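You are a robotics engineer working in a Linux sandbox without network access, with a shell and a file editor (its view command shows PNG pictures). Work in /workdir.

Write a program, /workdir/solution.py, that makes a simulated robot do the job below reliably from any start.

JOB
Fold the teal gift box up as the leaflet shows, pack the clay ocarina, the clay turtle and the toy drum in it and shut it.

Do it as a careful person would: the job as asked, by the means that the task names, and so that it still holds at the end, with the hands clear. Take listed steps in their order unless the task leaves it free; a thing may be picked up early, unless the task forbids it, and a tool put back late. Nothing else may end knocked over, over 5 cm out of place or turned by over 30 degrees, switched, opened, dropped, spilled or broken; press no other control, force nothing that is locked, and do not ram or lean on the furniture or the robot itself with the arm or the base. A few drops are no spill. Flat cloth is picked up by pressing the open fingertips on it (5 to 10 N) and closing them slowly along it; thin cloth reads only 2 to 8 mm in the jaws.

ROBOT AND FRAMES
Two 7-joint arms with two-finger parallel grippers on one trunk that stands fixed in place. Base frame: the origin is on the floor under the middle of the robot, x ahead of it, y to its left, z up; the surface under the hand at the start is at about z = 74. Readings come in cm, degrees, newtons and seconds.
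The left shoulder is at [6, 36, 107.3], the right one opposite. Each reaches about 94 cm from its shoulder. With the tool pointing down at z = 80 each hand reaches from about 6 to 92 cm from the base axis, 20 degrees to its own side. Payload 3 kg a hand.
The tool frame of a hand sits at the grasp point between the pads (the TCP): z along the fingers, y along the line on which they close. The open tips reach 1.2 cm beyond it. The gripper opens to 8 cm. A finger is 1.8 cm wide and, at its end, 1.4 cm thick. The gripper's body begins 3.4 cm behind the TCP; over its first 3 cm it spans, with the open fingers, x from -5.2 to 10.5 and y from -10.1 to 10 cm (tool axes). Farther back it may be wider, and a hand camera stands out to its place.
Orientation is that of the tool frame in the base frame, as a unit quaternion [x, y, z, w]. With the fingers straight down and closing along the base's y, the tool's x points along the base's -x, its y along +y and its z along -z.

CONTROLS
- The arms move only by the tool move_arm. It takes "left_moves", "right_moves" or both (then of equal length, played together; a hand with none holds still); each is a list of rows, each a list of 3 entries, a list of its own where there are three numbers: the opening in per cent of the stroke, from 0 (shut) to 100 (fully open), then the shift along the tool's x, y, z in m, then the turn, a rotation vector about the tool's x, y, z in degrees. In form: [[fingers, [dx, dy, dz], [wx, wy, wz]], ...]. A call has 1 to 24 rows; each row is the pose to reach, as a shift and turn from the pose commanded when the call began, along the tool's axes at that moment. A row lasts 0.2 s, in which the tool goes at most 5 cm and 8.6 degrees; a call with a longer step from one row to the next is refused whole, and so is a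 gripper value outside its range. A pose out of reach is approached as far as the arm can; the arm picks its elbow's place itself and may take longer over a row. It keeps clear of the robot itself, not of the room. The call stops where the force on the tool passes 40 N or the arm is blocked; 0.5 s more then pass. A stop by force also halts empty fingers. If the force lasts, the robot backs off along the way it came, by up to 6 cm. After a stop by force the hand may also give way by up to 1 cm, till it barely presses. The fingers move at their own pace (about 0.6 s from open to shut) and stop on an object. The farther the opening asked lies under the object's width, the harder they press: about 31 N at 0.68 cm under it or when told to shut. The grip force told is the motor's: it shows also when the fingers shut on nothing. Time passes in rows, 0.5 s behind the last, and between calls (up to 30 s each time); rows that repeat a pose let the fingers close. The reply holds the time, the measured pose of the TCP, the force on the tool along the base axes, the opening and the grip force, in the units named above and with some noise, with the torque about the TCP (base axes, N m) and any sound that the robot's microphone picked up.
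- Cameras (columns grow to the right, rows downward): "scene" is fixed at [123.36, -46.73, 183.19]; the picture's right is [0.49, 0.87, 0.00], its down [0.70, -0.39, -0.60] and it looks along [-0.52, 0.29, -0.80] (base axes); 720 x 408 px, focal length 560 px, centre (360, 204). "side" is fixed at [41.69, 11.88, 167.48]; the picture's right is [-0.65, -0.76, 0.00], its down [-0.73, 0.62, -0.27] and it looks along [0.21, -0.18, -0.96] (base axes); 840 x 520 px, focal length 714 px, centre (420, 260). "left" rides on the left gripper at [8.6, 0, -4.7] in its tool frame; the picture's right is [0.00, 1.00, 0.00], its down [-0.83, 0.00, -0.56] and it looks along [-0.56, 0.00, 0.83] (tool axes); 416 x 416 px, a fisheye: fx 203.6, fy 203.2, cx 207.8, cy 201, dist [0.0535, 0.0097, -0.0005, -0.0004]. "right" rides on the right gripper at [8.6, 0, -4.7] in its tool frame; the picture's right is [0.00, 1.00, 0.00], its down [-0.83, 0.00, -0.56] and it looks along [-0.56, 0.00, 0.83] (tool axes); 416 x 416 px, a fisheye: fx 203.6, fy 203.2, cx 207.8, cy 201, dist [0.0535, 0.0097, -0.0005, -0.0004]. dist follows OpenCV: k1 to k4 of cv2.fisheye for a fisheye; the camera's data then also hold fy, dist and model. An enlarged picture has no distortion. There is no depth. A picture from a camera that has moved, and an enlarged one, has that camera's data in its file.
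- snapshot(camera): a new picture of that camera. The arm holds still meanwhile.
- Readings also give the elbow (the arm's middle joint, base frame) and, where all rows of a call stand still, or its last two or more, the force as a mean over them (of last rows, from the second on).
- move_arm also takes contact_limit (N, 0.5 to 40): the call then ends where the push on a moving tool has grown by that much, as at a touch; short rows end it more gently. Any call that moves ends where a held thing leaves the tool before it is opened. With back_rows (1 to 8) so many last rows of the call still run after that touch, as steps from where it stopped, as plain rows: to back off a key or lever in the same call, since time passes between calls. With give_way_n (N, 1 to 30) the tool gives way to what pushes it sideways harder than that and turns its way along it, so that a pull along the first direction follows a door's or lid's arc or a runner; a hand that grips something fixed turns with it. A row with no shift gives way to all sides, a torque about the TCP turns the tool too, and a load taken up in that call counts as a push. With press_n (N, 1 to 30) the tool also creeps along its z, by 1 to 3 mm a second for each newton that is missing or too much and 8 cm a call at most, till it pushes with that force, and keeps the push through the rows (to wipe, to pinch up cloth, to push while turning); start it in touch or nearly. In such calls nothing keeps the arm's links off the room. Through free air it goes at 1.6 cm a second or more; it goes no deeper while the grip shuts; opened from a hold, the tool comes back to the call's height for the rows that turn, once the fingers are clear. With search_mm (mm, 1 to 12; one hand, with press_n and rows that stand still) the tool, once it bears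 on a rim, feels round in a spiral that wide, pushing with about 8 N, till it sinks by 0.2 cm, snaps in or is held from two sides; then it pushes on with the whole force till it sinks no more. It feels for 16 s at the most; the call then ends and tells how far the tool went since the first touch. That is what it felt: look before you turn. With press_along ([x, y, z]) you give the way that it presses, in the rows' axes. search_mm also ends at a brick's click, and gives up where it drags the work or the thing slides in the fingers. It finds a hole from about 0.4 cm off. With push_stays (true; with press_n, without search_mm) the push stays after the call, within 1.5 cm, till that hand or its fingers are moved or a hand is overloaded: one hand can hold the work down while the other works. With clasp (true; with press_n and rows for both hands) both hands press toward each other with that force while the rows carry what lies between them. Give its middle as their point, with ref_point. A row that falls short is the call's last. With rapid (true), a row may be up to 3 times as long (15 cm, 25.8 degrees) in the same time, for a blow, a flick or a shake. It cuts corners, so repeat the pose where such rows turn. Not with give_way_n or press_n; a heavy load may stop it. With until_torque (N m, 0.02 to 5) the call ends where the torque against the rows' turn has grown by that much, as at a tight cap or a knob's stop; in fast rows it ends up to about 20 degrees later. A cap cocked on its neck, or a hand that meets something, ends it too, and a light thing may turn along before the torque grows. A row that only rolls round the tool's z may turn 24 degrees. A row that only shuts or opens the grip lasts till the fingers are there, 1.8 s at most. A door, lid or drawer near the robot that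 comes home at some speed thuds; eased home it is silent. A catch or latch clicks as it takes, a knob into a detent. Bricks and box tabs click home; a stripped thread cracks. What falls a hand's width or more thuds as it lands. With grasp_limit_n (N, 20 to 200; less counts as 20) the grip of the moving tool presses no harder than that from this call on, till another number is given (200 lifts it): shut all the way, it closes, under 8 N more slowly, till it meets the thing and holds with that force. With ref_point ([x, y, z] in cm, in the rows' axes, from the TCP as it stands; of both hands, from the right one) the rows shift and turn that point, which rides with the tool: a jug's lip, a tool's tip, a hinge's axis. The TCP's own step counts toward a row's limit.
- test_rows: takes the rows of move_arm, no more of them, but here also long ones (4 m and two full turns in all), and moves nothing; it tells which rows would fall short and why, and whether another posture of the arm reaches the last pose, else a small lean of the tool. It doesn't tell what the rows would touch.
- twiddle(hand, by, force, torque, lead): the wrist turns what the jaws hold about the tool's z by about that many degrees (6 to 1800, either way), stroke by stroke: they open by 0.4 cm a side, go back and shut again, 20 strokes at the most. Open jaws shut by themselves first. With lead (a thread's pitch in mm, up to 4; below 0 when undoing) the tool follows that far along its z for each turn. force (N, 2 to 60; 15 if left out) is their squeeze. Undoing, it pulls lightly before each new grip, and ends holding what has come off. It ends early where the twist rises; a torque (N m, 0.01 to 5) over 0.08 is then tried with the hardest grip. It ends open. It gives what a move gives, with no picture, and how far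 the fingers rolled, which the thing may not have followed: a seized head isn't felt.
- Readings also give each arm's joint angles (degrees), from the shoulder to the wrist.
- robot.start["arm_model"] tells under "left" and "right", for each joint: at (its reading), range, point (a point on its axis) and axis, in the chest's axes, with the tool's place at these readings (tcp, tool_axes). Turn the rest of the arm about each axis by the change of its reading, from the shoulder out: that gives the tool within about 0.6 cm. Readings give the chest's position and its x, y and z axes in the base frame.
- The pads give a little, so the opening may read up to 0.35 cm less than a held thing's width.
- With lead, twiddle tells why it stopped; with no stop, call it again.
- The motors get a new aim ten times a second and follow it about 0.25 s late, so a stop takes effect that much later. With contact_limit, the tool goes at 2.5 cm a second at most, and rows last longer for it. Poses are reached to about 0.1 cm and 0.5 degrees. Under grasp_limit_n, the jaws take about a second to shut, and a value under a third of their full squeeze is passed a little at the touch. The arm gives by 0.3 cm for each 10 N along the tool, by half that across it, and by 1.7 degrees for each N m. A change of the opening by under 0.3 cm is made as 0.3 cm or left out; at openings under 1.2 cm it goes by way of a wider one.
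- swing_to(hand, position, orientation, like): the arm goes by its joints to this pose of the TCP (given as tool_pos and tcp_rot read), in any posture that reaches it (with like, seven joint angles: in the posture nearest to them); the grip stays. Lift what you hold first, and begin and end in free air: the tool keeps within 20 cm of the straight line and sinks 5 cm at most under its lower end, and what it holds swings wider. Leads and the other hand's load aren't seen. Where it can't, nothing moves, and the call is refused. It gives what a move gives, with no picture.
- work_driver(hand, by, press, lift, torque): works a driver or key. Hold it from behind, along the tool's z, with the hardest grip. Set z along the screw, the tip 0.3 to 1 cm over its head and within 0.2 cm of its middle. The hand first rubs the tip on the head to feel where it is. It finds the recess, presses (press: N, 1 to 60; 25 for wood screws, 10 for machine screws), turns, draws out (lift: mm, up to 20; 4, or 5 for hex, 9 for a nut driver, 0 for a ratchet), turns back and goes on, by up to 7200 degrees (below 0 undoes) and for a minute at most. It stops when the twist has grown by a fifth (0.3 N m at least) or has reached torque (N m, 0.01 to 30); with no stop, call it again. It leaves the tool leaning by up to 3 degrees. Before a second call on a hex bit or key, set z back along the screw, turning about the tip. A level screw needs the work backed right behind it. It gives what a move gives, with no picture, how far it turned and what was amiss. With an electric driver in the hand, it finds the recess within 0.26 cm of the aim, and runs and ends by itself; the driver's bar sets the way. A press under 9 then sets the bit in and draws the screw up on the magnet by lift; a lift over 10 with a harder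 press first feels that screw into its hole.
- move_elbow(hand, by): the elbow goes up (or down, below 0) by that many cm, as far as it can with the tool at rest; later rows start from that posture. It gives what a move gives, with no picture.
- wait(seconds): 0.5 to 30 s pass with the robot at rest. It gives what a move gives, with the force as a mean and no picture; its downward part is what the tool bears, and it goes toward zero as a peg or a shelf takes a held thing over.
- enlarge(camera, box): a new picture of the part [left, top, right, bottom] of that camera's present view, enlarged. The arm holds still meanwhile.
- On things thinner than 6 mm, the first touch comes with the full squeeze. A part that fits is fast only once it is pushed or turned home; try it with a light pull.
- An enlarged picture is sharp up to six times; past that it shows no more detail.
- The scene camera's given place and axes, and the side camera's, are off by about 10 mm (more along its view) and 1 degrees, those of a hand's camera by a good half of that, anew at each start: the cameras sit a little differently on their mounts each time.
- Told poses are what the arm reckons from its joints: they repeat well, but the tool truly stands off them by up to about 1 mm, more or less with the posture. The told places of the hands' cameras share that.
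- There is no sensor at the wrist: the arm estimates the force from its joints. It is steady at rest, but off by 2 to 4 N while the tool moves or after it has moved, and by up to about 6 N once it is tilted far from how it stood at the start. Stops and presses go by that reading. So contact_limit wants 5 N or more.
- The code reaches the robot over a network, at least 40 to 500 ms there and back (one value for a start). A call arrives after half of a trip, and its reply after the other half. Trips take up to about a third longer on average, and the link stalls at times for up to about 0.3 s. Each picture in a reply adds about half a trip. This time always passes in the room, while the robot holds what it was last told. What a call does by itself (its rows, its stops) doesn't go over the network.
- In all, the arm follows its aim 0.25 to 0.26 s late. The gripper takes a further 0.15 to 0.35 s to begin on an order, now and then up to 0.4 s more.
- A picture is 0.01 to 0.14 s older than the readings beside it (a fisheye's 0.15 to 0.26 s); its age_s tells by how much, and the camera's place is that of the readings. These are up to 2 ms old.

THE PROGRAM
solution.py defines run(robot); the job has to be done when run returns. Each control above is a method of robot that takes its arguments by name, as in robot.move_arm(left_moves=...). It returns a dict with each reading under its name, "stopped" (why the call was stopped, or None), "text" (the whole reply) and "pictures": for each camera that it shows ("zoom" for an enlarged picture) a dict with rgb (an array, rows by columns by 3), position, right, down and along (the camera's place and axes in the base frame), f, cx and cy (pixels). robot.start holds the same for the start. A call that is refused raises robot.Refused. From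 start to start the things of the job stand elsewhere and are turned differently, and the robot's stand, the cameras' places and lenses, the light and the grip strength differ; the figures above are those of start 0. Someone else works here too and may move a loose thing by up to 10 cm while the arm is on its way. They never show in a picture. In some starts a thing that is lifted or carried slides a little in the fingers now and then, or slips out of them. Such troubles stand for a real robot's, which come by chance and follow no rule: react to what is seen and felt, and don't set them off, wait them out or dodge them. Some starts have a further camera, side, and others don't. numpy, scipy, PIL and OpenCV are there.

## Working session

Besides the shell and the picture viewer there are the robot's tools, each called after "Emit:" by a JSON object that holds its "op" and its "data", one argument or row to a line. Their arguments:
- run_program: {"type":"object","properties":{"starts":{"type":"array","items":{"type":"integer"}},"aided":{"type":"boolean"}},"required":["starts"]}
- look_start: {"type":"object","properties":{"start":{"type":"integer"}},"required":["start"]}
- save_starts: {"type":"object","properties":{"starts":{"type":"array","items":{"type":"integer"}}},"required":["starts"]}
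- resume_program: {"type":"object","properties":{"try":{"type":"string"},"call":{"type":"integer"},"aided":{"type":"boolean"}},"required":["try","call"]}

Start 0 reads:
time_s: 0.0
left_tool_pos: [56.19, 26.74, 107.27]
left_tcp_rot: [0.0, 1.0, 0.0, 0.0]
left_contact_force: [0.0, 0.0, 0.0]
left_torque: [0.0, 0.0, 0.0]
left_opening: 8.01
left_grasp_force: 0.0
left_joint angles: [5.3, -6.3, 5.0, 125.7, 0.6, 60.6, 10.0]
left_elbow: [10.62, 34.9, 139.59]
right_tool_pos: [58.78, -21.04, 103.2]
right_tcp_rot: [0.0, 1.0, 0.0, 0.001]
right_contact_force: [0.0, 0.0, 0.0]
right_torque: [0.0, 0.0, 0.0]
right_opening: 8.01
right_grasp_force: 0.0
right_joint angles: [11.0, 2.4, 4.8, 121.6, -0.3, 55.9, 16.0]
right_elbow: [15.21, -33.49, 138.5]
chest position: [-0.02, -0.02, 107.3]
chest axes: [[1.0, 0.0, 0.0], [0.0, 1.0, 0.0], [0.0, 0.0, 1.0]]
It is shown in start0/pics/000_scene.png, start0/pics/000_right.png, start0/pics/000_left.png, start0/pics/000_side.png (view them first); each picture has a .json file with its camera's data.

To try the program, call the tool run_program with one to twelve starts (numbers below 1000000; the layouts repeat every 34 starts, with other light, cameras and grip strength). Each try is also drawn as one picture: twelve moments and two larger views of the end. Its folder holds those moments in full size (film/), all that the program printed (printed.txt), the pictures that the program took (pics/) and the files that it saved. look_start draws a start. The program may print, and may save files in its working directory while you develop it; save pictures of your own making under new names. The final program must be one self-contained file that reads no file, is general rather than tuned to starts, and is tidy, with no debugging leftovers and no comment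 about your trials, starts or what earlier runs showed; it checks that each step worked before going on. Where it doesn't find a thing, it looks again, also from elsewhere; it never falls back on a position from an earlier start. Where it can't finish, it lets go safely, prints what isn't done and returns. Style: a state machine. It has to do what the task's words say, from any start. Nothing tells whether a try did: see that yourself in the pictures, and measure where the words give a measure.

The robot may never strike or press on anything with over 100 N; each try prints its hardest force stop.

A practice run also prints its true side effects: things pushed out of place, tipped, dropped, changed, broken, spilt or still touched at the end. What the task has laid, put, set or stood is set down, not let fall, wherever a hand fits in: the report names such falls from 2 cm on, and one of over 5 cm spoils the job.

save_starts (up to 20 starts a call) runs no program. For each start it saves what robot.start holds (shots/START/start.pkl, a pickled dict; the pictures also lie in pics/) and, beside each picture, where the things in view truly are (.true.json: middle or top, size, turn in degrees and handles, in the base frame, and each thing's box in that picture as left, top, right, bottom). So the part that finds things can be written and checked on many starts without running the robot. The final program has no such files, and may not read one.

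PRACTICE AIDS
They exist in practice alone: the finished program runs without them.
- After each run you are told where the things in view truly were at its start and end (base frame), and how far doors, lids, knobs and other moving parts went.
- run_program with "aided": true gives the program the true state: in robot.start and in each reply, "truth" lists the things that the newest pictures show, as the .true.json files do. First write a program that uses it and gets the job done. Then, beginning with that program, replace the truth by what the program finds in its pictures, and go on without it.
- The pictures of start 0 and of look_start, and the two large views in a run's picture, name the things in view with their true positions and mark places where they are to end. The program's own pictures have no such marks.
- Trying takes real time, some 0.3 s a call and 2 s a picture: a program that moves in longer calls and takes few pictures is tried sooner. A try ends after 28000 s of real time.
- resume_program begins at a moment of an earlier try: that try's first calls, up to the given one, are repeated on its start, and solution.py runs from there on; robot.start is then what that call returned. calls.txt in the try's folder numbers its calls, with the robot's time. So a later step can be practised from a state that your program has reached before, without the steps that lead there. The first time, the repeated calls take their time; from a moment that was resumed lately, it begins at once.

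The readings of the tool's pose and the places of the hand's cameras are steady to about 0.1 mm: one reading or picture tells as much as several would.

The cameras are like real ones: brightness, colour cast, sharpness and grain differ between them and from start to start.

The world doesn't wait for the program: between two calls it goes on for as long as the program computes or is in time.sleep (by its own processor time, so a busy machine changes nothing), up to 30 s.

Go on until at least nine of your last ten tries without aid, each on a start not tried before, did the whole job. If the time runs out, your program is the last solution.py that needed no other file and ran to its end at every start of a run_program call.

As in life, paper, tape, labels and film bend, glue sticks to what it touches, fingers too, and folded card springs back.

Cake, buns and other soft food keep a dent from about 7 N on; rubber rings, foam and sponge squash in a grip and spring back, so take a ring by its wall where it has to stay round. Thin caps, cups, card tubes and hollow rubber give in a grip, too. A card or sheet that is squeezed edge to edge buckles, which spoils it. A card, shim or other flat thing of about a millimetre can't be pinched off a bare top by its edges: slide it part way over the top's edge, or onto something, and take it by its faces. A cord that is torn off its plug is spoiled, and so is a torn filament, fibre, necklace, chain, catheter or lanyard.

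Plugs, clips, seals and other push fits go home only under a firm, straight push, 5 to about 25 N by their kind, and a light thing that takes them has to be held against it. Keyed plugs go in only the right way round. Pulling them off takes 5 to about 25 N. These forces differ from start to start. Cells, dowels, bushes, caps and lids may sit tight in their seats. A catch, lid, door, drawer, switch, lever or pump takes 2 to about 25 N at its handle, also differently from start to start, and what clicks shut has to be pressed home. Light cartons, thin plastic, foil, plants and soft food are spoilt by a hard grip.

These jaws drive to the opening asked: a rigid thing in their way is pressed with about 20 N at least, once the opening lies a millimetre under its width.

```bash
cd /workdir; ls -laR . | head -50; nproc; free -g; python3 -c "import cv2, scipy, numpy; print(cv2.__version__, scipy.__version__, numpy.__version__)"; for f in start0/pics/*.json; do echo $f; cat $f; echo; done
```

```text
.:
total 16
drwxr-xr-x  4 agent agent 4096 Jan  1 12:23 .
drwxr-xr-x 22 root  root  4096 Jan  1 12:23 ..
drwxr-xr-x  2 agent agent 4096 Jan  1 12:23 pics
drwxr-xr-x  3 agent agent 4096 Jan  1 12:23 start0

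./pics:
total 8
drwxr-xr-x 2 agent agent 4096 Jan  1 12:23 .
drwxr-xr-x 4 agent agent 4096 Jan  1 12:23 ..

./start0:
total 12
drwxr-xr-x 3 agent agent 4096 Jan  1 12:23 .
drwxr-xr-x 4 agent agent 4096 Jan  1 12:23 ..
drwxr-xr-x 2 agent agent 4096 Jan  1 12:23 pics

./start0/pics:
total 1788
drwxr-xr-x 2 agent agent   4096 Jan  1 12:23 .
drwxr-xr-x 3 agent agent   4096 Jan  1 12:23 ..
-rw-r--r-- 1 agent agent    272 Jan  1  1970 000_left.json
-rw-r--r-- 1 agent agent 300737 Jan  1  1970 000_left.png
-rw-r--r-- 1 agent agent    268 Jan  1  1970 000_right.json
-rw-r--r-- 1 agent agent 232476 Jan  1  1970 000_right.png
-rw-r--r-- 1 agent agent    194 Jan  1  1970 000_scene.json
-rw-r--r-- 1 agent agent 558378 Jan  1  1970 000_scene.png
-rw-r--r-- 1 agent agent    195 Jan  1  1970 000_side.json
-rw-r--r-- 1 agent agent 704516 Jan  1  1970 000_side.png
2
               total        used        free      shared  buff/cache   available
Mem:               3           0           3           0           0           3
Swap:              0           0           0
4.12.0 1.16.1 2.3.5
start0/pics/000_left.json
{"position": [47.64, 26.84, 111.99], "right": [0.0011, 1.0, -0.0002], "down": [0.8276, -0.0008, 0.5613], "along": [0.5613, -0.0008, -0.8276], "f": 203.6, "cx": 207.8, "cy": 201.0, "fy": 203.2, "dist": [0.0535, 0.0097, -0.0005, -0.0004], "model": "fisheye", "age_s": 0.221}
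start0/pics/000_right.json
{"position": [50.21, -20.96, 108.0], "right": [0.0014, 1.0, 0.0], "down": [0.8274, -0.0011, 0.5616], "along": [0.5616, -0.0008, -0.8274], "f": 203.6, "cx": 207.8, "cy": 201.0, "fy": 203.2, "dist": [0.0535, 0.0097, -0.0005, -0.0004], "model": "fisheye", "age_s": 0.213}
start0/pics/000_scene.json
{"position": [123.36, -46.73, 183.19], "right": [0.4923, 0.8704, 0.0], "down": [0.698, -0.3948, -0.5974], "along": [-0.52, 0.2941, -0.8019], "f": 560.5, "cx": 360.0, "cy": 204.0, "age_s": 0.084}
start0/pics/000_side.json
{"position": [41.69, 11.88, 167.48], "right": [-0.6476, -0.762, 0.0], "down": [-0.7331, 0.623, -0.2729], "along": [0.2079, -0.1767, -0.9621], "f": 714.3, "cx": 420.0, "cy": 260.0, "age_s": 0.081}
```

View /workdir/start0/pics/000_scene.png

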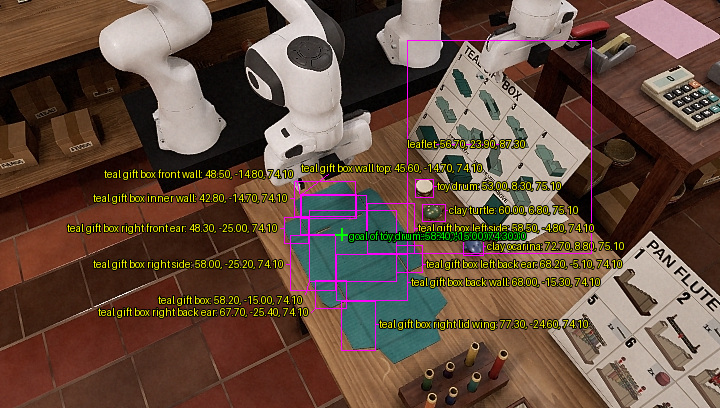

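View /workdir/start0/pics/000_side.png

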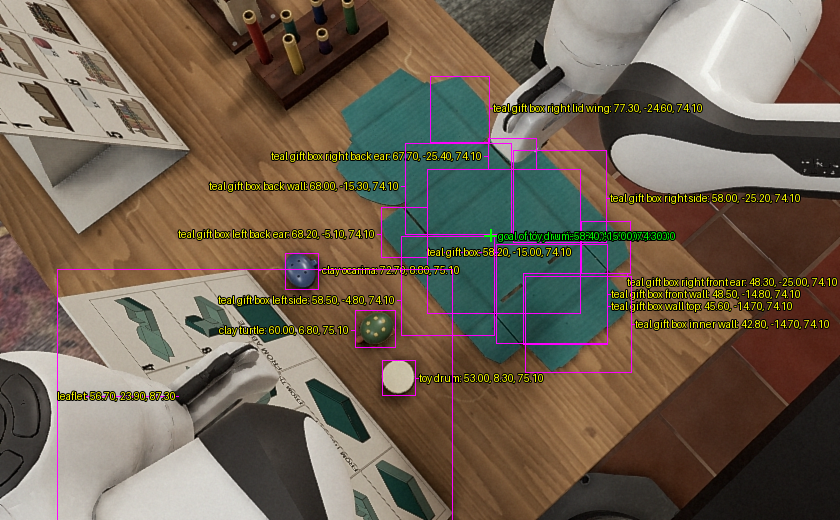

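View /workdir/start0/pics/000_left.png

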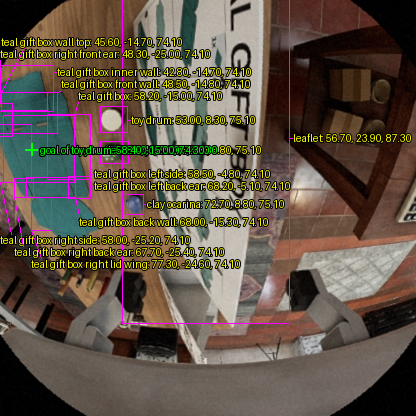

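View /workdir/start0/pics/000_right.png

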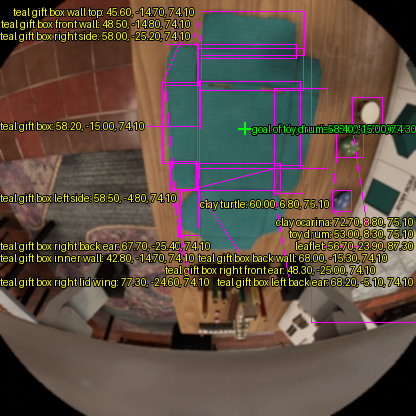

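Emit:
{"op": "save_starts", "data": {
  "starts": [0,1,2,3,4,5,6,7,8,9,10,11,12,13,14,15,16,17,18,19]
}}

```text
shots/0: start.pkl, pics/000_scene.true.json, pics/000_right.true.json, pics/000_left.true.json, pics/000_side.true.json
shots/1: start.pkl, pics/000_scene.true.json, pics/000_right.true.json, pics/000_left.true.json, pics/000_side.true.json
shots/2: start.pkl, pics/000_scene.true.json, pics/000_right.true.json, pics/000_left.true.json, pics/000_side.true.json
shots/3: start.pkl, pics/000_scene.true.json, pics/000_right.true.json, pics/000_left.true.json, pics/000_side.true.json
shots/4: start.pkl, pics/000_scene.true.json, pics/000_right.true.json, pics/000_left.true.json, pics/000_side.true.json
shots/5: start.pkl, pics/000_scene.true.json, pics/000_right.true.json, pics/000_left.true.json, pics/000_side.true.json
shots/6: start.pkl, pics/000_scene.true.json, pics/000_right.true.json, pics/000_left.true.json, pics/000_side.true.json
shots/7: start.pkl, pics/000_scene.true.json, pics/000_right.true.json, pics/000_left.true.json, pics/000_side.true.json
shots/8: start.pkl, pics/000_scene.true.json, pics/000_right.true.json, pics/000_left.true.json, pics/000_side.true.json
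shots/9: start.pkl, pics/000_scene.true.json, pics/000_right.true.json, pics/000_left.true.json, pics/000_side.true.json
shots/10: start.pkl, pics/000_scene.true.json, pics/000_right.true.json, pics/000_left.true.json, pics/000_side.true.json
shots/11: start.pkl, pics/000_scene.true.json, pics/000_right.true.json, pics/000_left.true.json, pics/000_side.true.json
shots/12: start.pkl, pics/000_scene.true.json, pics/000_right.true.json, pics/000_left.true.json, pics/000_side.true.json
shots/13: start.pkl, pics/000_scene.true.json, pics/000_right.true.json, pics/000_left.true.json, pics/000_side.true.json
shots/14: start.pkl, pics/000_scene.true.json, pics/000_right.true.json, pics/000_left.true.json, pics/000_side.true.json
shots/15: start.pkl, pics/000_scene.true.json, pics/000_right.true.json, pics/000_left.true.json, pics/000_side.true.json
shots/16: start.pkl, pics/000_scene.true.json, pics/000_right.true.json, pics/000_left.true.json, pics/000_side.true.json
shots/17: start.pkl, pics/000_scene.true.json, pics/000_right.true.json, pics/000_left.true.json, pics/000_side.true.json
shots/18: start.pkl, pics/000_scene.true.json, pics/000_right.true.json, pics/000_left.true.json, pics/000_side.true.json
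shots/19: start.pkl, pics/000_scene.true.json, pics/000_right.true.json, pics/000_left.true.json, pics/000_side.true.json
```

```bash
cd /workdir; ls -R shots | head -40; cat shots/0/pics/*scene*.true.json
```

```text
shots:
0
1
10
11
12
13
14
15
16
17
18
19
2
3
4
5
6
7
8
9

shots/0:
pics
start.pkl

shots/0/pics:
000_left.json
000_left.png
000_left.true.json
000_right.json
000_right.png
000_right.true.json
000_scene.json
000_scene.png
000_scene.true.json
000_side.json
000_side.png
000_side.true.json

{"time_s": 0.0, "things": [{"name": "teal gift box", "centre": [58.2, -15.0, 74.1], "size": [15.3, 14.3, 0.3], "yaw": -91.0, "tilt": 0, "foot_top_z": [74.0, 74.3], "box": [309, 210, 396, 281]}, {"name": "clay ocarina", "centre": [72.7, 8.8, 75.1], "size": [5.1, 4.5, 2.2], "yaw": -10.0, "tilt": 0, "foot_top_z": [74.0, 76.2], "box": [463, 235, 483, 255]}, {"name": "teal gift box inside", "top": [58.4, -15.0, 74.3], "size": [12.6, 10.6], "yaw": -91.0}, {"name": "clay turtle", "centre": [60.0, 6.8, 75.1], "size": [5.6, 4.0, 2.2], "yaw": 84.0, "tilt": 0, "foot_top_z": [74.0, 76.2], "box": [422, 204, 445, 221]}, {"name": "toy drum", "centre": [53.0, 8.3, 75.1], "size": [4.2, 4.2, 2.2], "yaw": 108.0, "tilt": 0, "foot_top_z": [74.0, 76.2], "box": [415, 179, 433, 197]}, {"name": "leaflet", "centre": [56.7, 23.9, 87.3], "size": [42.0, 19.3, 26.5], "yaw": 1.0, "tilt": 0, "foot_top_z": [74.0, 100.5], "box": [407, 40, 591, 253]}, {"name": "teal gift box right side", "centre": [58.0, -25.2, 74.1], "moves": "turns", "axis": [-1.0, 0.02, 0.0], "pivot": [58.1, -22.7, 74.1], "now": -0.0, "shut_open": [90.0, 0.0], "box": [290, 235, 335, 290]}, {"name": "teal gift box right back ear", "centre": [67.7, -25.4, 74.1], "handles": [[69.9, -25.1, 74.1]], "moves": "turns", "axis": [-0.02, -1.0, 0.0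], "pivot": [64.8, -25.5, 74.1], "now": 0.0, "shut_open": [90.0, 0.0], "box": [315, 280, 346, 308]}, {"name": "teal gift box back wall", "centre": [68.0, -15.3, 74.1], "moves": "turns", "axis": [-0.02, -1.0, 0.0], "pivot": [65.4, -15.2, 74.1], "now": -0.0, "shut_open": [90.0, 0.0], "box": [336, 254, 407, 300]}, {"name": "teal gift box right front ear", "centre": [48.3, -25.0, 74.1], "handles": [[46.0, -24.5, 74.1]], "moves": "turns", "axis": [0.02, 1.0, 0.0], "pivot": [51.2, -25.1, 74.1], "now": -0.0, "shut_open": [90.0, 0.0], "box": [284, 217, 308, 243]}, {"name": "teal gift box front wall", "centre": [48.5, -14.8, 74.1], "moves": "turns", "axis": [0.02, 1.0, 0.0], "pivot": [51.1, -14.9, 74.1], "now": -0.0, "shut_open": [90.0, 0.0], "box": [300, 195, 366, 234]}, {"name": "teal gift box wall top", "centre": [45.6, -14.7, 74.1], "moves": "turns", "axis": [0.02, 1.0, 0.0], "pivot": [46.0, -14.7, 74.1], "now": -0.0, "shut_open": [90.0, 0.0], "box": [301, 194, 356, 218]}, {"name": "teal gift box left side", "centre": [58.5, -4.8, 74.1], "moves": "turns", "axis": [1.0, -0.02, 0.0], "pivot": [58.4, -7.4, 74.1], "now": -0.0, "shut_open": [90.0, 0.0], "box": [367, 203, 414, 253]}, {"name": "teal gift box inner wall", "centre": [42.8, -14.7, 74.1], "handles": [[41.1, -14.6, 74.1]], "moves": "turns", "axis": [0.02, 1.0, 0.0], "pivot": [45.3, -14.7, 74.1], "now": 0.0, "shut_open": [90.0, 0.0], "box": [294, 181, 355, 216]}, {"name": "teal gift box left back ear", "centre": [68.2, -5.1, 74.1], "handles": [[70.3, -6.1, 74.1]], "moves": "turns", "axis": [-0.02, -1.0, 0.0], "pivot": [65.3, -4.9, 74.1], "now": 0.0, "shut_open": [90.0, 0.0], "box": [396, 245, 422, 272]}, {"name": "teal gift box right lid wing", "centre": [77.3, -24.6, 74.1], "handles": [[78.4, -26.2, 74.1]], "moves": "turns",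 "axis": [-1.0, 0.02, 0.0], "pivot": [77.0, -22.7, 74.1], "now": 0.0, "shut_open": [90.0, 0.0], "box": [341, 301, 375, 350]}]}
```

Emit:
{"op": "save_starts", "data": {
  "starts": [20,21,22,23,24,25,26,27,28,29,30,31,32,33]
}}

```text
shots/20: start.pkl, pics/000_scene.true.json, pics/000_right.true.json, pics/000_left.true.json, pics/000_side.true.json
shots/21: start.pkl, pics/000_scene.true.json, pics/000_right.true.json, pics/000_left.true.json, pics/000_side.true.json
shots/22: start.pkl, pics/000_scene.true.json, pics/000_right.true.json, pics/000_left.true.json, pics/000_side.true.json
shots/23: start.pkl, pics/000_scene.true.json, pics/000_right.true.json, pics/000_left.true.json, pics/000_side.true.json
shots/24: start.pkl, pics/000_scene.true.json, pics/000_right.true.json, pics/000_left.true.json, pics/000_side.true.json
shots/25: start.pkl, pics/000_scene.true.json, pics/000_right.true.json, pics/000_left.true.json, pics/000_side.true.json
shots/26: start.pkl, pics/000_scene.true.json, pics/000_right.true.json, pics/000_left.true.json, pics/000_side.true.json
shots/27: start.pkl, pics/000_scene.true.json, pics/000_right.true.json, pics/000_left.true.json, pics/000_side.true.json
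shots/28: start.pkl, pics/000_scene.true.json, pics/000_right.true.json, pics/000_left.true.json, pics/000_side.true.json
shots/29: start.pkl, pics/000_scene.true.json, pics/000_right.true.json, pics/000_left.true.json, pics/000_side.true.json
shots/30: start.pkl, pics/000_scene.true.json, pics/000_right.true.json, pics/000_left.true.json, pics/000_side.true.json
shots/31: start.pkl, pics/000_scene.true.json, pics/000_right.true.json, pics/000_left.true.json, pics/000_side.true.json
shots/32: start.pkl, pics/000_scene.true.json, pics/000_right.true.json, pics/000_left.true.json, pics/000_side.true.json
shots/33: start.pkl, pics/000_scene.true.json, pics/000_right.true.json, pics/000_left.true.json, pics/000_side.true.json
```

```bash
cd /workdir; cat > show0.py <<'E'
import json,glob,pickle,sys
for s in range(34):
    try: d=pickle.load(open(f'shots/{s}/start.pkl','rb'))
    except Exception as e: print(s,e); continue
    T={}
    for f in glob.glob(f'shots/{s}/pics/*.true.json'):
        for t in json.load(open(f))['things']: T[t['name']]=t
    print(s,list(d['pictures'].keys()), d['left_tool_pos'], d['right_tool_pos'], d['chest position'])
    for n,t in T.items():
        if 'moves' not in t: print('    ',n,t.get('centre',t.get('top')),t['size'],t['yaw'])
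E
python3 show0.py; python3 - <<'E'
import pickle
d=pickle.load(open('/workdir/shots/0/start.pkl','rb'))
for k,v in d.items():
    if k!='pictures': print(k,v)
print({k:{a:(b if a!='rgb' else b.shape) for a,b in v.items()} for k,v in d['pictures'].items()})
E
```

```text
0 ['scene', 'right', 'left', 'side'] [56.19, 26.74, 107.27] [58.78, -21.04, 103.2] [-0.02, -0.02, 107.3]
     teal gift box [58.2, -15.0, 74.1] [15.3, 14.3, 0.3] -91.0
     clay ocarina [72.7, 8.8, 75.1] [5.1, 4.5, 2.2] -10.0
     teal gift box inside [58.4, -15.0, 74.3] [12.6, 10.6] -91.0
     clay turtle [60.0, 6.8, 75.1] [5.6, 4.0, 2.2] 84.0
     toy drum [53.0, 8.3, 75.1] [4.2, 4.2, 2.2] 108.0
     leaflet [56.7, 23.9, 87.3] [42.0, 19.3, 26.5] 1.0
1 ['scene', 'right', 'left', 'side'] [61.02, 24.77, 102.98] [49.03, -28.18, 102.04] [-0.01, 0.01, 107.31]
     teal gift box [67.4, -13.9, 74.1] [15.3, 14.3, 0.3] 68.0
     clay ocarina [76.5, 2.9, 75.1] [5.1, 4.5, 2.2] -22.0
     teal gift box inside [67.3, -13.8, 74.3] [12.6, 10.6] 68.0
     clay turtle [64.3, 7.5, 75.1] [5.6, 4.0, 2.2] 23.0
     toy drum [52.4, 9.5, 75.1] [4.2, 4.2, 2.2] 103.0
     leaflet [60.0, 24.4, 87.3] [42.0, 19.3, 26.5] -2.0
2 ['scene', 'right', 'left', 'side'] [48.09, 28.07, 99.59] [51.05, -13.68, 99.47] [-0.0, 0.0, 107.28]
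     teal gift box [59.5, -3.9, 74.1] [15.3, 14.3, 0.3] 91.0
     clay ocarina [64.4, 14.5, 75.1] [5.1, 4.5, 2.2] -19.0
     teal gift box inside [59.3, -3.9, 74.3] [12.6, 10.6] 91.0
     clay turtle [65.9, 21.5, 75.1] [5.6, 4.0, 2.2] 170.0
     toy drum [43.8, 14.4, 75.1] [4.2, 4.2, 2.2] 152.0
     leaflet [59.8, 38.0, 87.3] [42.0, 19.3, 26.5] 5.0
3 ['scene', 'right', 'left', 'side'] [56.35, 34.92, 101.78] [63.93, -15.37, 99.78] [-0.01, -0.01, 107.3]
     teal gift box [55.8, 0.8, 74.1] [15.3, 14.3, 0.3] 71.0
     clay ocarina [68.6, 21.2, 75.1] [5.1, 4.5, 2.2] -109.0
     teal gift box inside [55.6, 0.8, 74.3] [12.6, 10.6] 71.0
     clay turtle [55.6, 24.5, 75.1] [5.6, 4.0, 2.2] -91.0
     toy drum [45.1, 23.7, 75.1] [4.2, 4.2, 2.2] -163.0
     leaflet [52.6, 39.6, 87.3] [42.0, 19.3, 26.5] 1.0
     flute pipe [90.8, -4.0, 79.5] [1.6, 1.6, 10.0] 0.0
4 ['scene', 'right', 'left', 'side'] [60.71, 12.65, 102.02] [47.16, -20.45, 107.55] [-0.01, 0.01, 107.3]
     teal gift box [68.2, -17.6, 74.1] [15.3, 14.3, 0.3] 110.0
     clay ocarina [81.9, 5.6, 75.1] [5.1, 4.5, 2.2] 27.0
     teal gift box inside [68.0, -17.7, 74.3] [12.6, 10.6] 110.0
     clay turtle [66.3, 3.2, 75.1] [5.6, 4.0, 2.2] 109.0
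     toy drum [51.9, 2.4, 75.1] [4.2, 4.2, 2.2] 13.0
     leaflet [63.7, 20.2, 87.3] [42.0, 19.3, 26.5] -1.0
5 ['scene', 'right', 'left', 'side'] [57.2, 24.9, 98.61] [50.14, -18.62, 105.01] [-0.0, 0.0, 107.3]
     teal gift box [57.1, -8.1, 74.1] [15.3, 14.3, 0.3] 101.0
     clay ocarina [66.0, 7.6, 75.1] [5.1, 4.5, 2.2] -22.0
     teal gift box inside [56.9, -8.1, 74.3] [12.6, 10.6] 101.0
     clay turtle [41.1, 6.7, 75.1] [5.6, 4.0, 2.2] 118.0
     toy drum [49.4, 7.4, 75.1] [4.2, 4.2, 2.2] -159.0
     leaflet [53.9, 23.8, 87.3] [42.0, 19.3, 26.5] -4.0
6 ['scene', 'right', 'left', 'side'] [53.32, 30.08, 106.74] [61.43, -13.49, 105.76] [-0.02, -0.01, 107.31]
     teal gift box [51.8, -1.6, 74.1] [15.3, 14.3, 0.3] -114.0
     clay ocarina [69.7, 21.8, 75.1] [5.1, 4.5, 2.2] -45.0
     teal gift box inside [52.0, -1.7, 74.3] [12.6, 10.6] -114.0
     clay turtle [70.3, 11.7, 75.1] [5.6, 4.0, 2.2] -14.0
     toy drum [61.8, 17.7, 75.1] [4.2, 4.2, 2.2] 70.0
     leaflet [58.5, 37.2, 87.3] [42.0, 19.3, 26.5] 2.0
7 ['scene', 'right', 'left', 'side'] [51.34, 32.08, 107.51] [58.96, -13.31, 105.12] [0.0, -0.01, 107.3]
     teal gift box [64.8, -2.4, 74.1] [15.3, 14.3, 0.3] 94.0
     clay ocarina [75.9, 15.2, 75.1] [5.1, 4.5, 2.2] -32.0
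     teal gift box inside [64.6, -2.4, 74.3] [12.6, 10.6] 94.0
     clay turtle [62.1, 17.4, 75.1] [5.6, 4.0, 2.2] 91.0
     toy drum [46.2, 12.8, 75.1] [4.2, 4.2, 2.2] 102.0
     leaflet [61.4, 37.6, 87.3] [42.0, 19.3, 26.5] 0.0
8 ['scene', 'right', 'left', 'side'] [47.84, 26.52, 105.65] [58.1, -20.55, 98.74] [-0.01, -0.0, 107.29]
     teal gift box [62.2, -10.6, 74.1] [15.3, 14.3, 0.3] 80.0
     clay ocarina [73.4, 9.6, 75.1] [5.1, 4.5, 2.2] -92.0
     teal gift box inside [62.0, -10.5, 74.3] [12.6, 10.6] 80.0
     clay turtle [58.0, 13.9, 75.1] [5.6, 4.0, 2.2] -79.0
     toy drum [44.3, 12.0, 75.1] [4.2, 4.2, 2.2] 73.0
     leaflet [66.1, 29.1, 87.3] [42.0, 19.3, 26.5] 2.0
9 ['scene', 'right', 'left', 'side'] [44.76, 18.71, 101.57] [52.25, -29.84, 97.82] [-0.0, 0.0, 107.3]
     teal gift box [51.4, -10.8, 74.1] [15.3, 14.3, 0.3] 108.0
     clay ocarina [72.5, 4.1, 75.1] [5.1, 4.5, 2.2] 40.0
     teal gift box inside [51.2, -10.9, 74.3] [12.6, 10.6] 108.0
     clay turtle [52.6, 6.5, 75.1] [5.6, 4.0, 2.2] -141.0
     toy drum [40.8, 9.4, 75.1] [4.2, 4.2, 2.2] -163.0
     leaflet [47.4, 25.2, 87.3] [42.0, 19.3, 26.5] 1.0
10 ['scene', 'right', 'left', 'side'] [51.34, 21.07, 100.73] [49.85, -22.1, 103.51] [-0.0, -0.02, 107.3]
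     teal gift box [70.1, -15.7, 74.1] [15.3, 14.3, 0.3] 73.0
     clay ocarina [77.9, 4.3, 75.1] [5.1, 4.5, 2.2] 116.0
     teal gift box inside [69.9, -15.7, 74.3] [12.6, 10.6] 73.0
     clay turtle [65.3, 6.4, 75.1] [5.6, 4.0, 2.2] 52.0
     toy drum [57.5, 5.8, 75.1] [4.2, 4.2, 2.2] -80.0
     leaflet [59.5, 23.5, 87.3] [42.0, 19.3, 26.5] -2.0
11 ['scene', 'right', 'left', 'side'] [45.37, 26.15, 108.08] [58.56, -17.62, 107.32] [0.01, 0.01, 107.3]
     teal gift box [63.3, -2.7, 74.1] [15.3, 14.3, 0.3] 84.0
     clay ocarina [84.6, 8.5, 75.1] [5.1, 4.5, 2.2] 11.0
     teal gift box inside [63.1, -2.7, 74.3] [12.6, 10.6] 84.0
     clay turtle [70.1, 14.5, 75.1] [5.6, 4.0, 2.2] 0.0
     toy drum [48.6, 15.7, 75.1] [4.2, 4.2, 2.2] -156.0
     leaflet [72.9, 32.4, 87.3] [42.0, 19.3, 26.5] 7.0
12 ['scene', 'right', 'left', 'side'] [51.69, 20.4, 103.76] [47.06, -23.59, 98.16] [0.02, -0.0, 107.3]
     teal gift box [67.3, -9.9, 74.1] [15.3, 14.3, 0.3] 112.0
     clay ocarina [76.1, 12.0, 75.1] [5.1, 4.5, 2.2] -167.0
     teal gift box inside [67.1, -9.9, 74.3] [12.6, 10.6] 112.0
     clay turtle [38.9, 10.4, 75.1] [5.6, 4.0, 2.2] -169.0
     toy drum [55.1, 8.5, 75.1] [4.2, 4.2, 2.2] 104.0
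     leaflet [53.4, 29.8, 87.3] [42.0, 19.3, 26.5] -1.0
13 ['scene', 'right', 'left', 'side'] [51.03, 13.36, 104.47] [51.53, -21.42, 99.75] [0.01, 0.01, 107.3]
     teal gift box [59.4, -13.5, 74.1] [15.3, 14.3, 0.3] 119.0
     clay ocarina [81.0, 2.2, 75.1] [5.1, 4.5, 2.2] -158.0
     teal gift box inside [59.2, -13.5, 74.3] [12.6, 10.6] 119.0
     clay turtle [57.2, 5.9, 75.1] [5.6, 4.0, 2.2] -14.0
     toy drum [41.5, 2.3, 75.1] [4.2, 4.2, 2.2] -47.0
     leaflet [54.8, 28.2, 87.3] [42.0, 19.3, 26.5] -3.0
14 ['scene', 'right', 'left', 'side'] [61.87, 22.87, 107.21] [48.53, -27.18, 107.47] [0.02, -0.01, 107.3]
     teal gift box [65.2, -20.1, 74.1] [15.3, 14.3, 0.3] 82.0
     clay ocarina [85.2, -8.9, 75.1] [5.1, 4.5, 2.2] 157.0
     teal gift box inside [65.1, -20.1, 74.3] [12.6, 10.6] 82.0
     clay turtle [74.4, 0.4, 75.1] [5.6, 4.0, 2.2] -6.0
     toy drum [56.7, 1.0, 75.1] [4.2, 4.2, 2.2] -29.0
     leaflet [68.0, 18.8, 87.3] [42.0, 19.3, 26.5] -3.0
15 ['scene', 'right', 'left', 'side'] [48.67, 23.36, 107.15] [52.59, -21.29, 100.78] [0.0, 0.01, 107.3]
     teal gift box [53.0, -5.7, 74.1] [15.3, 14.3, 0.3] -92.0
     clay ocarina [66.3, 11.3, 75.1] [5.1, 4.5, 2.2] 101.0
     teal gift box inside [53.1, -5.7, 74.3] [12.6, 10.6] -92.0
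     clay turtle [57.2, 10.2, 75.1] [5.6, 4.0, 2.2] 64.0
     toy drum [46.3, 12.6, 75.1] [4.2, 4.2, 2.2] 154.0
     leaflet [55.0, 27.4, 87.3] [42.0, 19.3, 26.5] 2.0
16 ['scene', 'right', 'left', 'side'] [48.28, 5.45, 100.3] [56.44, -37.68, 100.87] [-0.01, 0.01, 107.32]
     teal gift box [50.6, -23.1, 74.1] [15.3, 14.3, 0.3] 113.0
     clay ocarina [37.1, -7.8, 75.1] [5.1, 4.5, 2.2] -92.0
     teal gift box inside [50.4, -23.1, 74.3] [12.6, 10.6] 113.0
     clay turtle [64.5, 0.2, 75.1] [5.6, 4.0, 2.2] -125.0
     toy drum [72.4, -2.3, 75.1] [4.2, 4.2, 2.2] -1.0
     leaflet [50.8, 18.4, 87.3] [42.0, 19.3, 26.5] -6.0
17 ['scene', 'right', 'left', 'side'] [50.22, 15.46, 106.1] [63.96, -24.87, 98.0] [-0.02, -0.01, 107.29]
     teal gift box [65.0, -11.4, 74.1] [15.3, 14.3, 0.3] 76.0
     clay ocarina [85.0, 2.6, 75.1] [5.1, 4.5, 2.2] -18.0
     teal gift box inside [64.8, -11.4, 74.3] [12.6, 10.6] 76.0
     clay turtle [64.7, 12.5, 75.1] [5.6, 4.0, 2.2] -13.0
     toy drum [81.8, 11.9, 75.1] [4.2, 4.2, 2.2] -37.0
     leaflet [62.7, 32.7, 87.3] [42.0, 19.3, 26.5] 5.0
18 ['scene', 'right', 'left', 'side'] [57.3, 26.28, 104.61] [52.64, -17.86, 97.43] [-0.0, 0.01, 107.29]
     teal gift box [63.7, -0.5, 74.1] [15.3, 14.3, 0.3] 85.0
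     clay ocarina [70.7, 16.2, 75.1] [5.1, 4.5, 2.2] -9.0
     teal gift box inside [63.5, -0.4, 74.3] [12.6, 10.6] 85.0
     clay turtle [79.4, 15.3, 75.1] [5.6, 4.0, 2.2] 151.0
     toy drum [49.4, 17.5, 75.1] [4.2, 4.2, 2.2] 8.0
     leaflet [50.4, 34.3, 87.3] [42.0, 19.3, 26.5] 4.0
19 ['scene', 'right', 'left', 'side'] [62.79, 19.14, 105.76] [50.21, -22.85, 106.26] [0.0, 0.0, 107.29]
     teal gift box [60.6, -15.6, 74.1] [15.3, 14.3, 0.3] 65.0
     clay ocarina [74.8, 1.7, 75.1] [5.1, 4.5, 2.2] 136.0
     teal gift box inside [60.5, -15.6, 74.3] [12.6, 10.6] 65.0
     clay turtle [56.4, 7.9, 75.1] [5.6, 4.0, 2.2] 87.0
     toy drum [48.9, 7.9, 75.1] [4.2, 4.2, 2.2] -38.0
     leaflet [58.5, 22.9, 87.3] [42.0, 19.3, 26.5] 0.0
20 ['scene', 'right', 'left', 'side'] [59.37, 23.04, 104.09] [58.02, -17.21, 104.91] [0.0, 0.0, 107.29]
     teal gift box [67.9, -8.4, 74.1] [15.3, 14.3, 0.3] 81.0
     clay ocarina [89.1, 12.5, 75.1] [5.1, 4.5, 2.2] 118.0
     teal gift box inside [67.7, -8.4, 74.3] [12.6, 10.6] 81.0
     clay turtle [66.8, 12.0, 75.1] [5.6, 4.0, 2.2] -58.0
     toy drum [51.6, 13.0, 75.1] [4.2, 4.2, 2.2] 153.0
     leaflet [62.4, 29.2, 87.3] [42.0, 19.3, 26.5] -4.0
21 ['scene', 'right', 'left', 'side'] [50.06, 26.55, 103.46] [56.05, -22.36, 103.69] [-0.0, -0.0, 107.3]
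     teal gift box [59.7, -3.4, 74.1] [15.3, 14.3, 0.3] 96.0
     clay ocarina [77.4, 12.1, 75.1] [5.1, 4.5, 2.2] -88.0
     teal gift box inside [59.6, -3.5, 74.3] [12.6, 10.6] 96.0
     clay turtle [66.6, 15.2, 75.1] [5.6, 4.0, 2.2] 84.0
     toy drum [46.2, 11.9, 75.1] [4.2, 4.2, 2.2] -163.0
     leaflet [68.9, 33.4, 87.3] [42.0, 19.3, 26.5] -4.0
22 ['scene', 'right', 'left', 'side'] [52.11, 13.35, 101.48] [46.84, -26.05, 103.78] [-0.0, -0.01, 107.29]
     teal gift box [69.8, -14.3, 74.1] [15.3, 14.3, 0.3] 92.0
     clay ocarina [83.7, 5.3, 75.1] [5.1, 4.5, 2.2] 147.0
     teal gift box inside [69.7, -14.3, 74.3] [12.6, 10.6] 92.0
     clay turtle [61.6, 4.7, 75.1] [5.6, 4.0, 2.2] 1.0
     toy drum [44.4, 2.0, 75.1] [4.2, 4.2, 2.2] 168.0
     leaflet [55.9, 23.6, 87.3] [42.0, 19.3, 26.5] -2.0
23 ['scene', 'right', 'left', 'side'] [44.7, 18.98, 99.42] [50.62, -28.33, 102.67] [-0.02, 0.01, 107.31]
     teal gift box [60.0, -13.6, 74.1] [15.3, 14.3, 0.3] 121.0
     clay ocarina [81.3, 0.6, 75.1] [5.1, 4.5, 2.2] -41.0
     teal gift box inside [59.8, -13.7, 74.3] [12.6, 10.6] 121.0
     clay turtle [63.1, 11.8, 75.1] [5.6, 4.0, 2.2] -59.0
     toy drum [40.8, 0.9, 75.1] [4.2, 4.2, 2.2] -107.0
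     leaflet [55.4, 28.1, 87.3] [42.0, 19.3, 26.5] -4.0
24 ['scene', 'right', 'left', 'side'] [53.04, 33.09, 105.96] [59.34, -14.7, 107.89] [0.01, 0.0, 107.31]
     teal gift box [55.5, -0.3, 74.1] [15.3, 14.3, 0.3] -121.0
     clay ocarina [59.2, 21.1, 75.1] [5.1, 4.5, 2.2] -24.0
     teal gift box inside [55.6, -0.4, 74.3] [12.6, 10.6] -121.0
     clay turtle [67.2, 21.3, 75.1] [5.6, 4.0, 2.2] -17.0
     toy drum [49.6, 23.4, 75.1] [4.2, 4.2, 2.2] 70.0
     leaflet [53.0, 39.5, 87.3] [42.0, 19.3, 26.5] -3.0
25 ['scene', 'right', 'left', 'side'] [50.45, 18.4, 106.35] [53.92, -26.58, 106.01] [-0.0, -0.02, 107.29]
     teal gift box [46.8, -8.3, 74.1] [15.3, 14.3, 0.3] -80.0
     clay ocarina [81.4, 6.2, 75.1] [5.1, 4.5, 2.2] -26.0
     teal gift box inside [47.0, -8.3, 74.3] [12.6, 10.6] -80.0
     clay turtle [67.4, 13.1, 75.1] [5.6, 4.0, 2.2] -11.0
     toy drum [41.9, 10.4, 75.1] [4.2, 4.2, 2.2] 178.0
     leaflet [59.0, 32.2, 87.3] [42.0, 19.3, 26.5] 1.0
26 ['scene', 'right', 'left', 'side'] [45.11, 26.51, 97.8] [60.92, -14.96, 106.94] [0.0, 0.01, 107.29]
     teal gift box [69.2, -2.0, 74.1] [15.3, 14.3, 0.3] 93.0
     clay ocarina [89.9, 13.2, 75.1] [5.1, 4.5, 2.2] 107.0
     teal gift box inside [69.0, -2.0, 74.3] [12.6, 10.6] 93.0
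     clay turtle [64.6, 16.7, 75.1] [5.6, 4.0, 2.2] 131.0
     toy drum [56.0, 17.5, 75.1] [4.2, 4.2, 2.2] -102.0
     leaflet [65.0, 32.3, 87.3] [42.0, 19.3, 26.5] 0.0
27 ['scene', 'right', 'left', 'side'] [52.98, 14.58, 102.6] [43.52, -28.67, 104.19] [0.0, 0.01, 107.3]
     teal gift box [56.4, -21.0, 74.1] [15.3, 14.3, 0.3] -93.0
     clay ocarina [74.5, -1.1, 75.1] [5.1, 4.5, 2.2] -73.0
     teal gift box inside [56.5, -21.1, 74.3] [12.6, 10.6] -93.0
     clay turtle [60.9, 2.7, 75.1] [5.6, 4.0, 2.2] 28.0
     toy drum [50.7, 5.1, 75.1] [4.2, 4.2, 2.2] 118.0
     leaflet [56.3, 19.8, 87.3] [42.0, 19.3, 26.5] 0.0
28 ['scene', 'right', 'left', 'side'] [45.99, 28.39, 107.87] [47.52, -20.17, 105.68] [0.0, 0.0, 107.32]
     teal gift box [51.3, -6.4, 74.1] [15.3, 14.3, 0.3] 100.0
     clay ocarina [70.5, 10.4, 75.1] [5.1, 4.5, 2.2] 43.0
     teal gift box inside [51.2, -6.4, 74.3] [12.6, 10.6] 100.0
     clay turtle [57.8, 12.5, 75.1] [5.6, 4.0, 2.2] -5.0
     toy drum [43.2, 11.3, 75.1] [4.2, 4.2, 2.2] 152.0
     leaflet [58.2, 30.3, 87.3] [42.0, 19.3, 26.5] 0.0
29 ['scene', 'right', 'left', 'side'] [48.54, 23.2, 100.14] [57.53, -18.93, 105.55] [-0.01, 0.02, 107.29]
     teal gift box [66.9, -12.9, 74.1] [15.3, 14.3, 0.3] 76.0
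     clay ocarina [82.5, 3.9, 75.1] [5.1, 4.5, 2.2] 82.0
     teal gift box inside [66.8, -12.9, 74.3] [12.6, 10.6] 76.0
     clay turtle [69.6, 12.2, 75.1] [5.6, 4.0, 2.2] -90.0
     toy drum [57.7, 10.0, 75.1] [4.2, 4.2, 2.2] -87.0
     leaflet [66.9, 27.7, 87.3] [42.0, 19.3, 26.5] 1.0
30 ['scene', 'right', 'left', 'side'] [53.27, 16.3, 100.22] [55.72, -31.44, 98.14] [0.01, -0.01, 107.29]
     teal gift box [58.0, -14.1, 74.1] [15.3, 14.3, 0.3] 62.0
     clay ocarina [75.4, -2.7, 75.1] [5.1, 4.5, 2.2] -58.0
     teal gift box inside [57.9, -14.1, 74.3] [12.6, 10.6] 62.0
     clay turtle [61.0, 5.4, 75.1] [5.6, 4.0, 2.2] -116.0
     toy drum [52.5, 7.6, 75.1] [4.2, 4.2, 2.2] 180.0
     leaflet [62.3, 24.2, 87.3] [42.0, 19.3, 26.5] -4.0
31 ['scene', 'right', 'left', 'side'] [57.96, 21.1, 100.7] [56.55, -27.7, 102.97] [-0.01, -0.0, 107.29]
     teal gift box [62.8, -20.4, 74.1] [15.3, 14.3, 0.3] 65.0
     clay ocarina [61.3, 0.1, 75.1] [5.1, 4.5, 2.2] 56.0
     teal gift box inside [62.6, -20.3, 74.3] [12.6, 10.6] 65.0
     clay turtle [80.0, 6.8, 75.1] [5.6, 4.0, 2.2] 36.0
     toy drum [70.8, 5.7, 75.1] [4.2, 4.2, 2.2] -16.0
     leaflet [61.0, 25.0, 87.3] [42.0, 19.3, 26.5] 1.0
32 ['scene', 'right', 'left', 'side'] [58.84, 22.69, 106.71] [59.48, -29.77, 103.7] [-0.0, 0.0, 107.29]
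     teal gift box [62.4, -11.9, 74.1] [15.3, 14.3, 0.3] 68.0
     clay ocarina [53.5, 12.7, 75.1] [5.1, 4.5, 2.2] -72.0
     teal gift box inside [62.2, -11.8, 74.3] [12.6, 10.6] 68.0
     clay turtle [72.9, 5.3, 75.1] [5.6, 4.0, 2.2] -174.0
     toy drum [60.9, 13.1, 75.1] [4.2, 4.2, 2.2] -83.0
     leaflet [60.5, 28.2, 87.3] [42.0, 19.3, 26.5] 2.0
33 ['scene', 'right', 'left', 'side'] [55.21, 24.85, 104.9] [57.92, -21.58, 98.99] [0.02, 0.0, 107.29]
     teal gift box [61.6, -11.3, 74.1] [15.3, 14.3, 0.3] 101.0
     clay ocarina [84.2, 8.9, 75.1] [5.1, 4.5, 2.2] -1.0
     teal gift box inside [61.5, -11.4, 74.3] [12.6, 10.6] 101.0
     clay turtle [69.8, 7.9, 75.1] [5.6, 4.0, 2.2] -84.0
     toy drum [61.7, 6.6, 75.1] [4.2, 4.2, 2.2] -178.0
     leaflet [68.6, 23.1, 87.3] [42.0, 19.3, 26.5] 2.0
stopped None
text time_s: 0.0
left_tool_pos: [56.19, 26.74, 107.27]
left_tcp_rot: [0.0, 1.0, 0.0, 0.0]
left_contact_force: [0.0, 0.0, 0.0]
left_torque: [0.0, 0.0, 0.0]
left_opening: 8.01
left_grasp_force: 0.0
left_joint angles: [5.3, -6.3, 5.0, 125.7, 0.6, 60.6, 10.0]
left_elbow: [10.62, 34.9, 139.59]
right_tool_pos: [58.78, -21.04, 103.2]
right_tcp_rot: [0.0, 1.0, 0.0, 0.001]
right_contact_force: [0.0, 0.0, 0.0]
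right_torque: [0.0, 0.0, 0.0]
right_opening: 8.01
right_grasp_force: 0.0
right_joint angles: [11.0, 2.4, 4.8, 121.6, -0.3, 55.9, 16.0]
right_elbow: [15.21, -33.49, 138.5]
chest position: [-0.02, -0.02, 107.3]
chest axes: [[1.0, 0.0, 0.0], [0.0, 1.0, 0.0], [0.0, 0.0, 1.0]]
time_s 0.0
left_tool_pos [56.19, 26.74, 107.27]
left_tcp_rot [0.0, 1.0, 0.0, 0.0]
left_contact_force [0.0, 0.0, 0.0]
left_torque [0.0, 0.0, 0.0]
left_opening 8.01
left_grasp_force 0.0
left_joint angles [5.3, -6.3, 5.0, 125.7, 0.6, 60.6, 10.0]
left_elbow [10.62, 34.9, 139.59]
right_tool_pos [58.78, -21.04, 103.2]
right_tcp_rot [0.0, 1.0, 0.0, 0.001]
right_contact_force [0.0, 0.0, 0.0]
right_torque [0.0, 0.0, 0.0]
right_opening 8.01
right_grasp_force 0.0
right_joint angles [11.0, 2.4, 4.8, 121.6, -0.3, 55.9, 16.0]
right_elbow [15.21, -33.49, 138.5]
chest position [-0.02, -0.02, 107.3]
chest axes [[1.0, 0.0, 0.0], [0.0, 1.0, 0.0], [0.0, 0.0, 1.0]]
arm_model {'left': {'at': [5.3, -6.35, 5.0, 125.7, 0.64, 60.59, 9.99], 'range': [[-164.0, 164.0], [-99.0, 99.0], [-164.0, 164.0], [6.0, 174.0], [-164.0, 164.0], [-33.0, 179.0], [-209.0, 119.0]], 'point': [[6.0, 36.0, 0.0], [6.0, 36.0, 0.0], [2.52, 36.32, 31.41], [10.59, 34.85, 32.32], [47.51, 28.27, 20.67], [47.51, 28.27, 20.67], [56.19, 26.75, 9.97]], 'axis': [[0.0, 0.0, -1.0], [0.0924, 0.9957, 0.0], [0.1101, -0.0102, -0.9939], [0.1783, 0.9839, 0.0096], [-0.8583, 0.1507, 0.4906], [0.1729, 0.9849, -0.0001], [-0.0006, 0.0002, 1.0]], 'slides': [False, False, False, False, False, False, False], 'tcp': [56.19, 26.75, -0.03], 'tool_axes': [[-1.0, -0.0005, -0.0006], [-0.0005, 1.0, -0.0002], [0.0006, -0.0002, -1.0]]}, 'right': {'at': [11.02, 2.43, 4.85, 121.6, -0.27, 55.94, 16.0], 'range': [[-164.0, 164.0], [-99.0, 99.0], [-164.0, 164.0], [6.0, 174.0], [-164.0, 164.0],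 [-33.0, 179.0], [-209.0, 119.0]], 'point': [[6.0, -36.0, 0.0], [6.0, -36.0, 0.0], [7.31, -35.74, 31.57], [15.24, -33.49, 31.22], [50.28, -23.48, 16.58], [50.28, -23.48, 16.58], [58.75, -21.05, 5.89]], 'axis': [[0.0, 0.0, 1.0], [-0.1912, 0.9816, 0.0], [0.0415, 0.0081, 0.9991], [-0.2734, 0.9619, 0.0036], [0.7968, 0.2285, -0.5594], [-0.2759, 0.9612, -0.0003], [0.0009, 0.0, -1.0]], 'slides': [False, False, False, False, False, False, False], 'tcp': [58.76, -21.05, -4.11], 'tool_axes': [[-1.0, -0.0002, -0.0009], [-0.0002, 1.0, 0.0], [0.0009, 0.0, -1.0]]}}
{'scene': {'position': array([123.36, -46.73, 183.19]), 'right': array([0.4923, 0.8704, 0.    ]), 'down': array([ 0.698 , -0.3948, -0.5974]), 'along': array([-0.52  ,  0.2941, -0.8019]), 'f': 560.5, 'cx': 360.0, 'cy': 204.0, 'age_s': 0.084, 'rgb': (408, 720, 3)}, 'right': {'position': array([ 50.21, -20.96, 108.  ]), 'right': array([0.0014, 1.    , 0.    ]), 'down': array([ 0.8274, -0.0011,  0.5616]), 'along': array([ 5.616e-01, -8.000e-04, -8.274e-01]), 'f': 203.6, 'cx': 207.8, 'cy': 201.0, 'fy': 203.2, 'dist': array([ 0.0535,  0.0097, -0.0005, -0.0004]), 'model': 'fisheye', 'age_s': 0.213, 'rgb': (416, 416, 3)}, 'left': {'position': array([ 47.64,  26.84, 111.99]), 'right': array([ 1.1e-03,  1.0e+00, -2.0e-04]), 'down': array([ 8.276e-01, -8.000e-04,  5.613e-01]), 'along': array([ 5.613e-01, -8.000e-04, -8.276e-01]), 'f': 203.6, 'cx': 207.8, 'cy': 201.0, 'fy': 203.2, 'dist': array([ 0.0535,  0.0097, -0.0005, -0.0004]), 'model': 'fisheye', 'age_s': 0.221, 'rgb': (416, 416, 3)}, 'side': {'position': array([ 41.69,  11.88, 167.48]), 'right': array([-0.6476, -0.762 ,  0.    ]), 'down': array([-0.7331,  0.623 , -0.2729]), 'along': array([ 0.2079, -0.1767, -0.9621]), 'f': 714.3, 'cx': 420.0, 'cy': 260.0, 'age_s': 0.081, 'rgb':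 (520, 840, 3)}}
```

```bash
cd /workdir; cat > mont.py <<'E'
import sys,cv2,numpy as np
# usage: mont.py out cols scale files...
out,cols,scale=sys.argv[1],int(sys.argv[2]),float(sys.argv[3])
ims=[cv2.imread(f) for f in sys.argv[4:]]
ims=[cv2.resize(i,None,fx=scale,fy=scale,interpolation=cv2.INTER_AREA if scale<1 else cv2.INTER_CUBIC) for i in ims]
H=max(i.shape[0] for i in ims);W=max(i.shape[1] for i in ims)
rows=(len(ims)+cols-1)//cols
M=np.zeros((rows*H,cols*W,3),np.uint8)
for k,i in enumerate(ims):
    y,x=(k//cols)*H,(k%cols)*W
    M[y:y+i.shape[0],x:x+i.shape[1]]=i
    cv2.putText(M,'/'.join(sys.argv[4+k].split('/')[-3:])[-34:],(x+3,y+12),0,0.4,(0,255,255),1)
cv2.imwrite(out,M)
E
mkdir -p v; python3 mont.py v/a.png 3 0.85 shots/{0,1,2,3,4,5,6,9,13,16,24,25}/pics/000_scene.png
```

```text
(no output)
```

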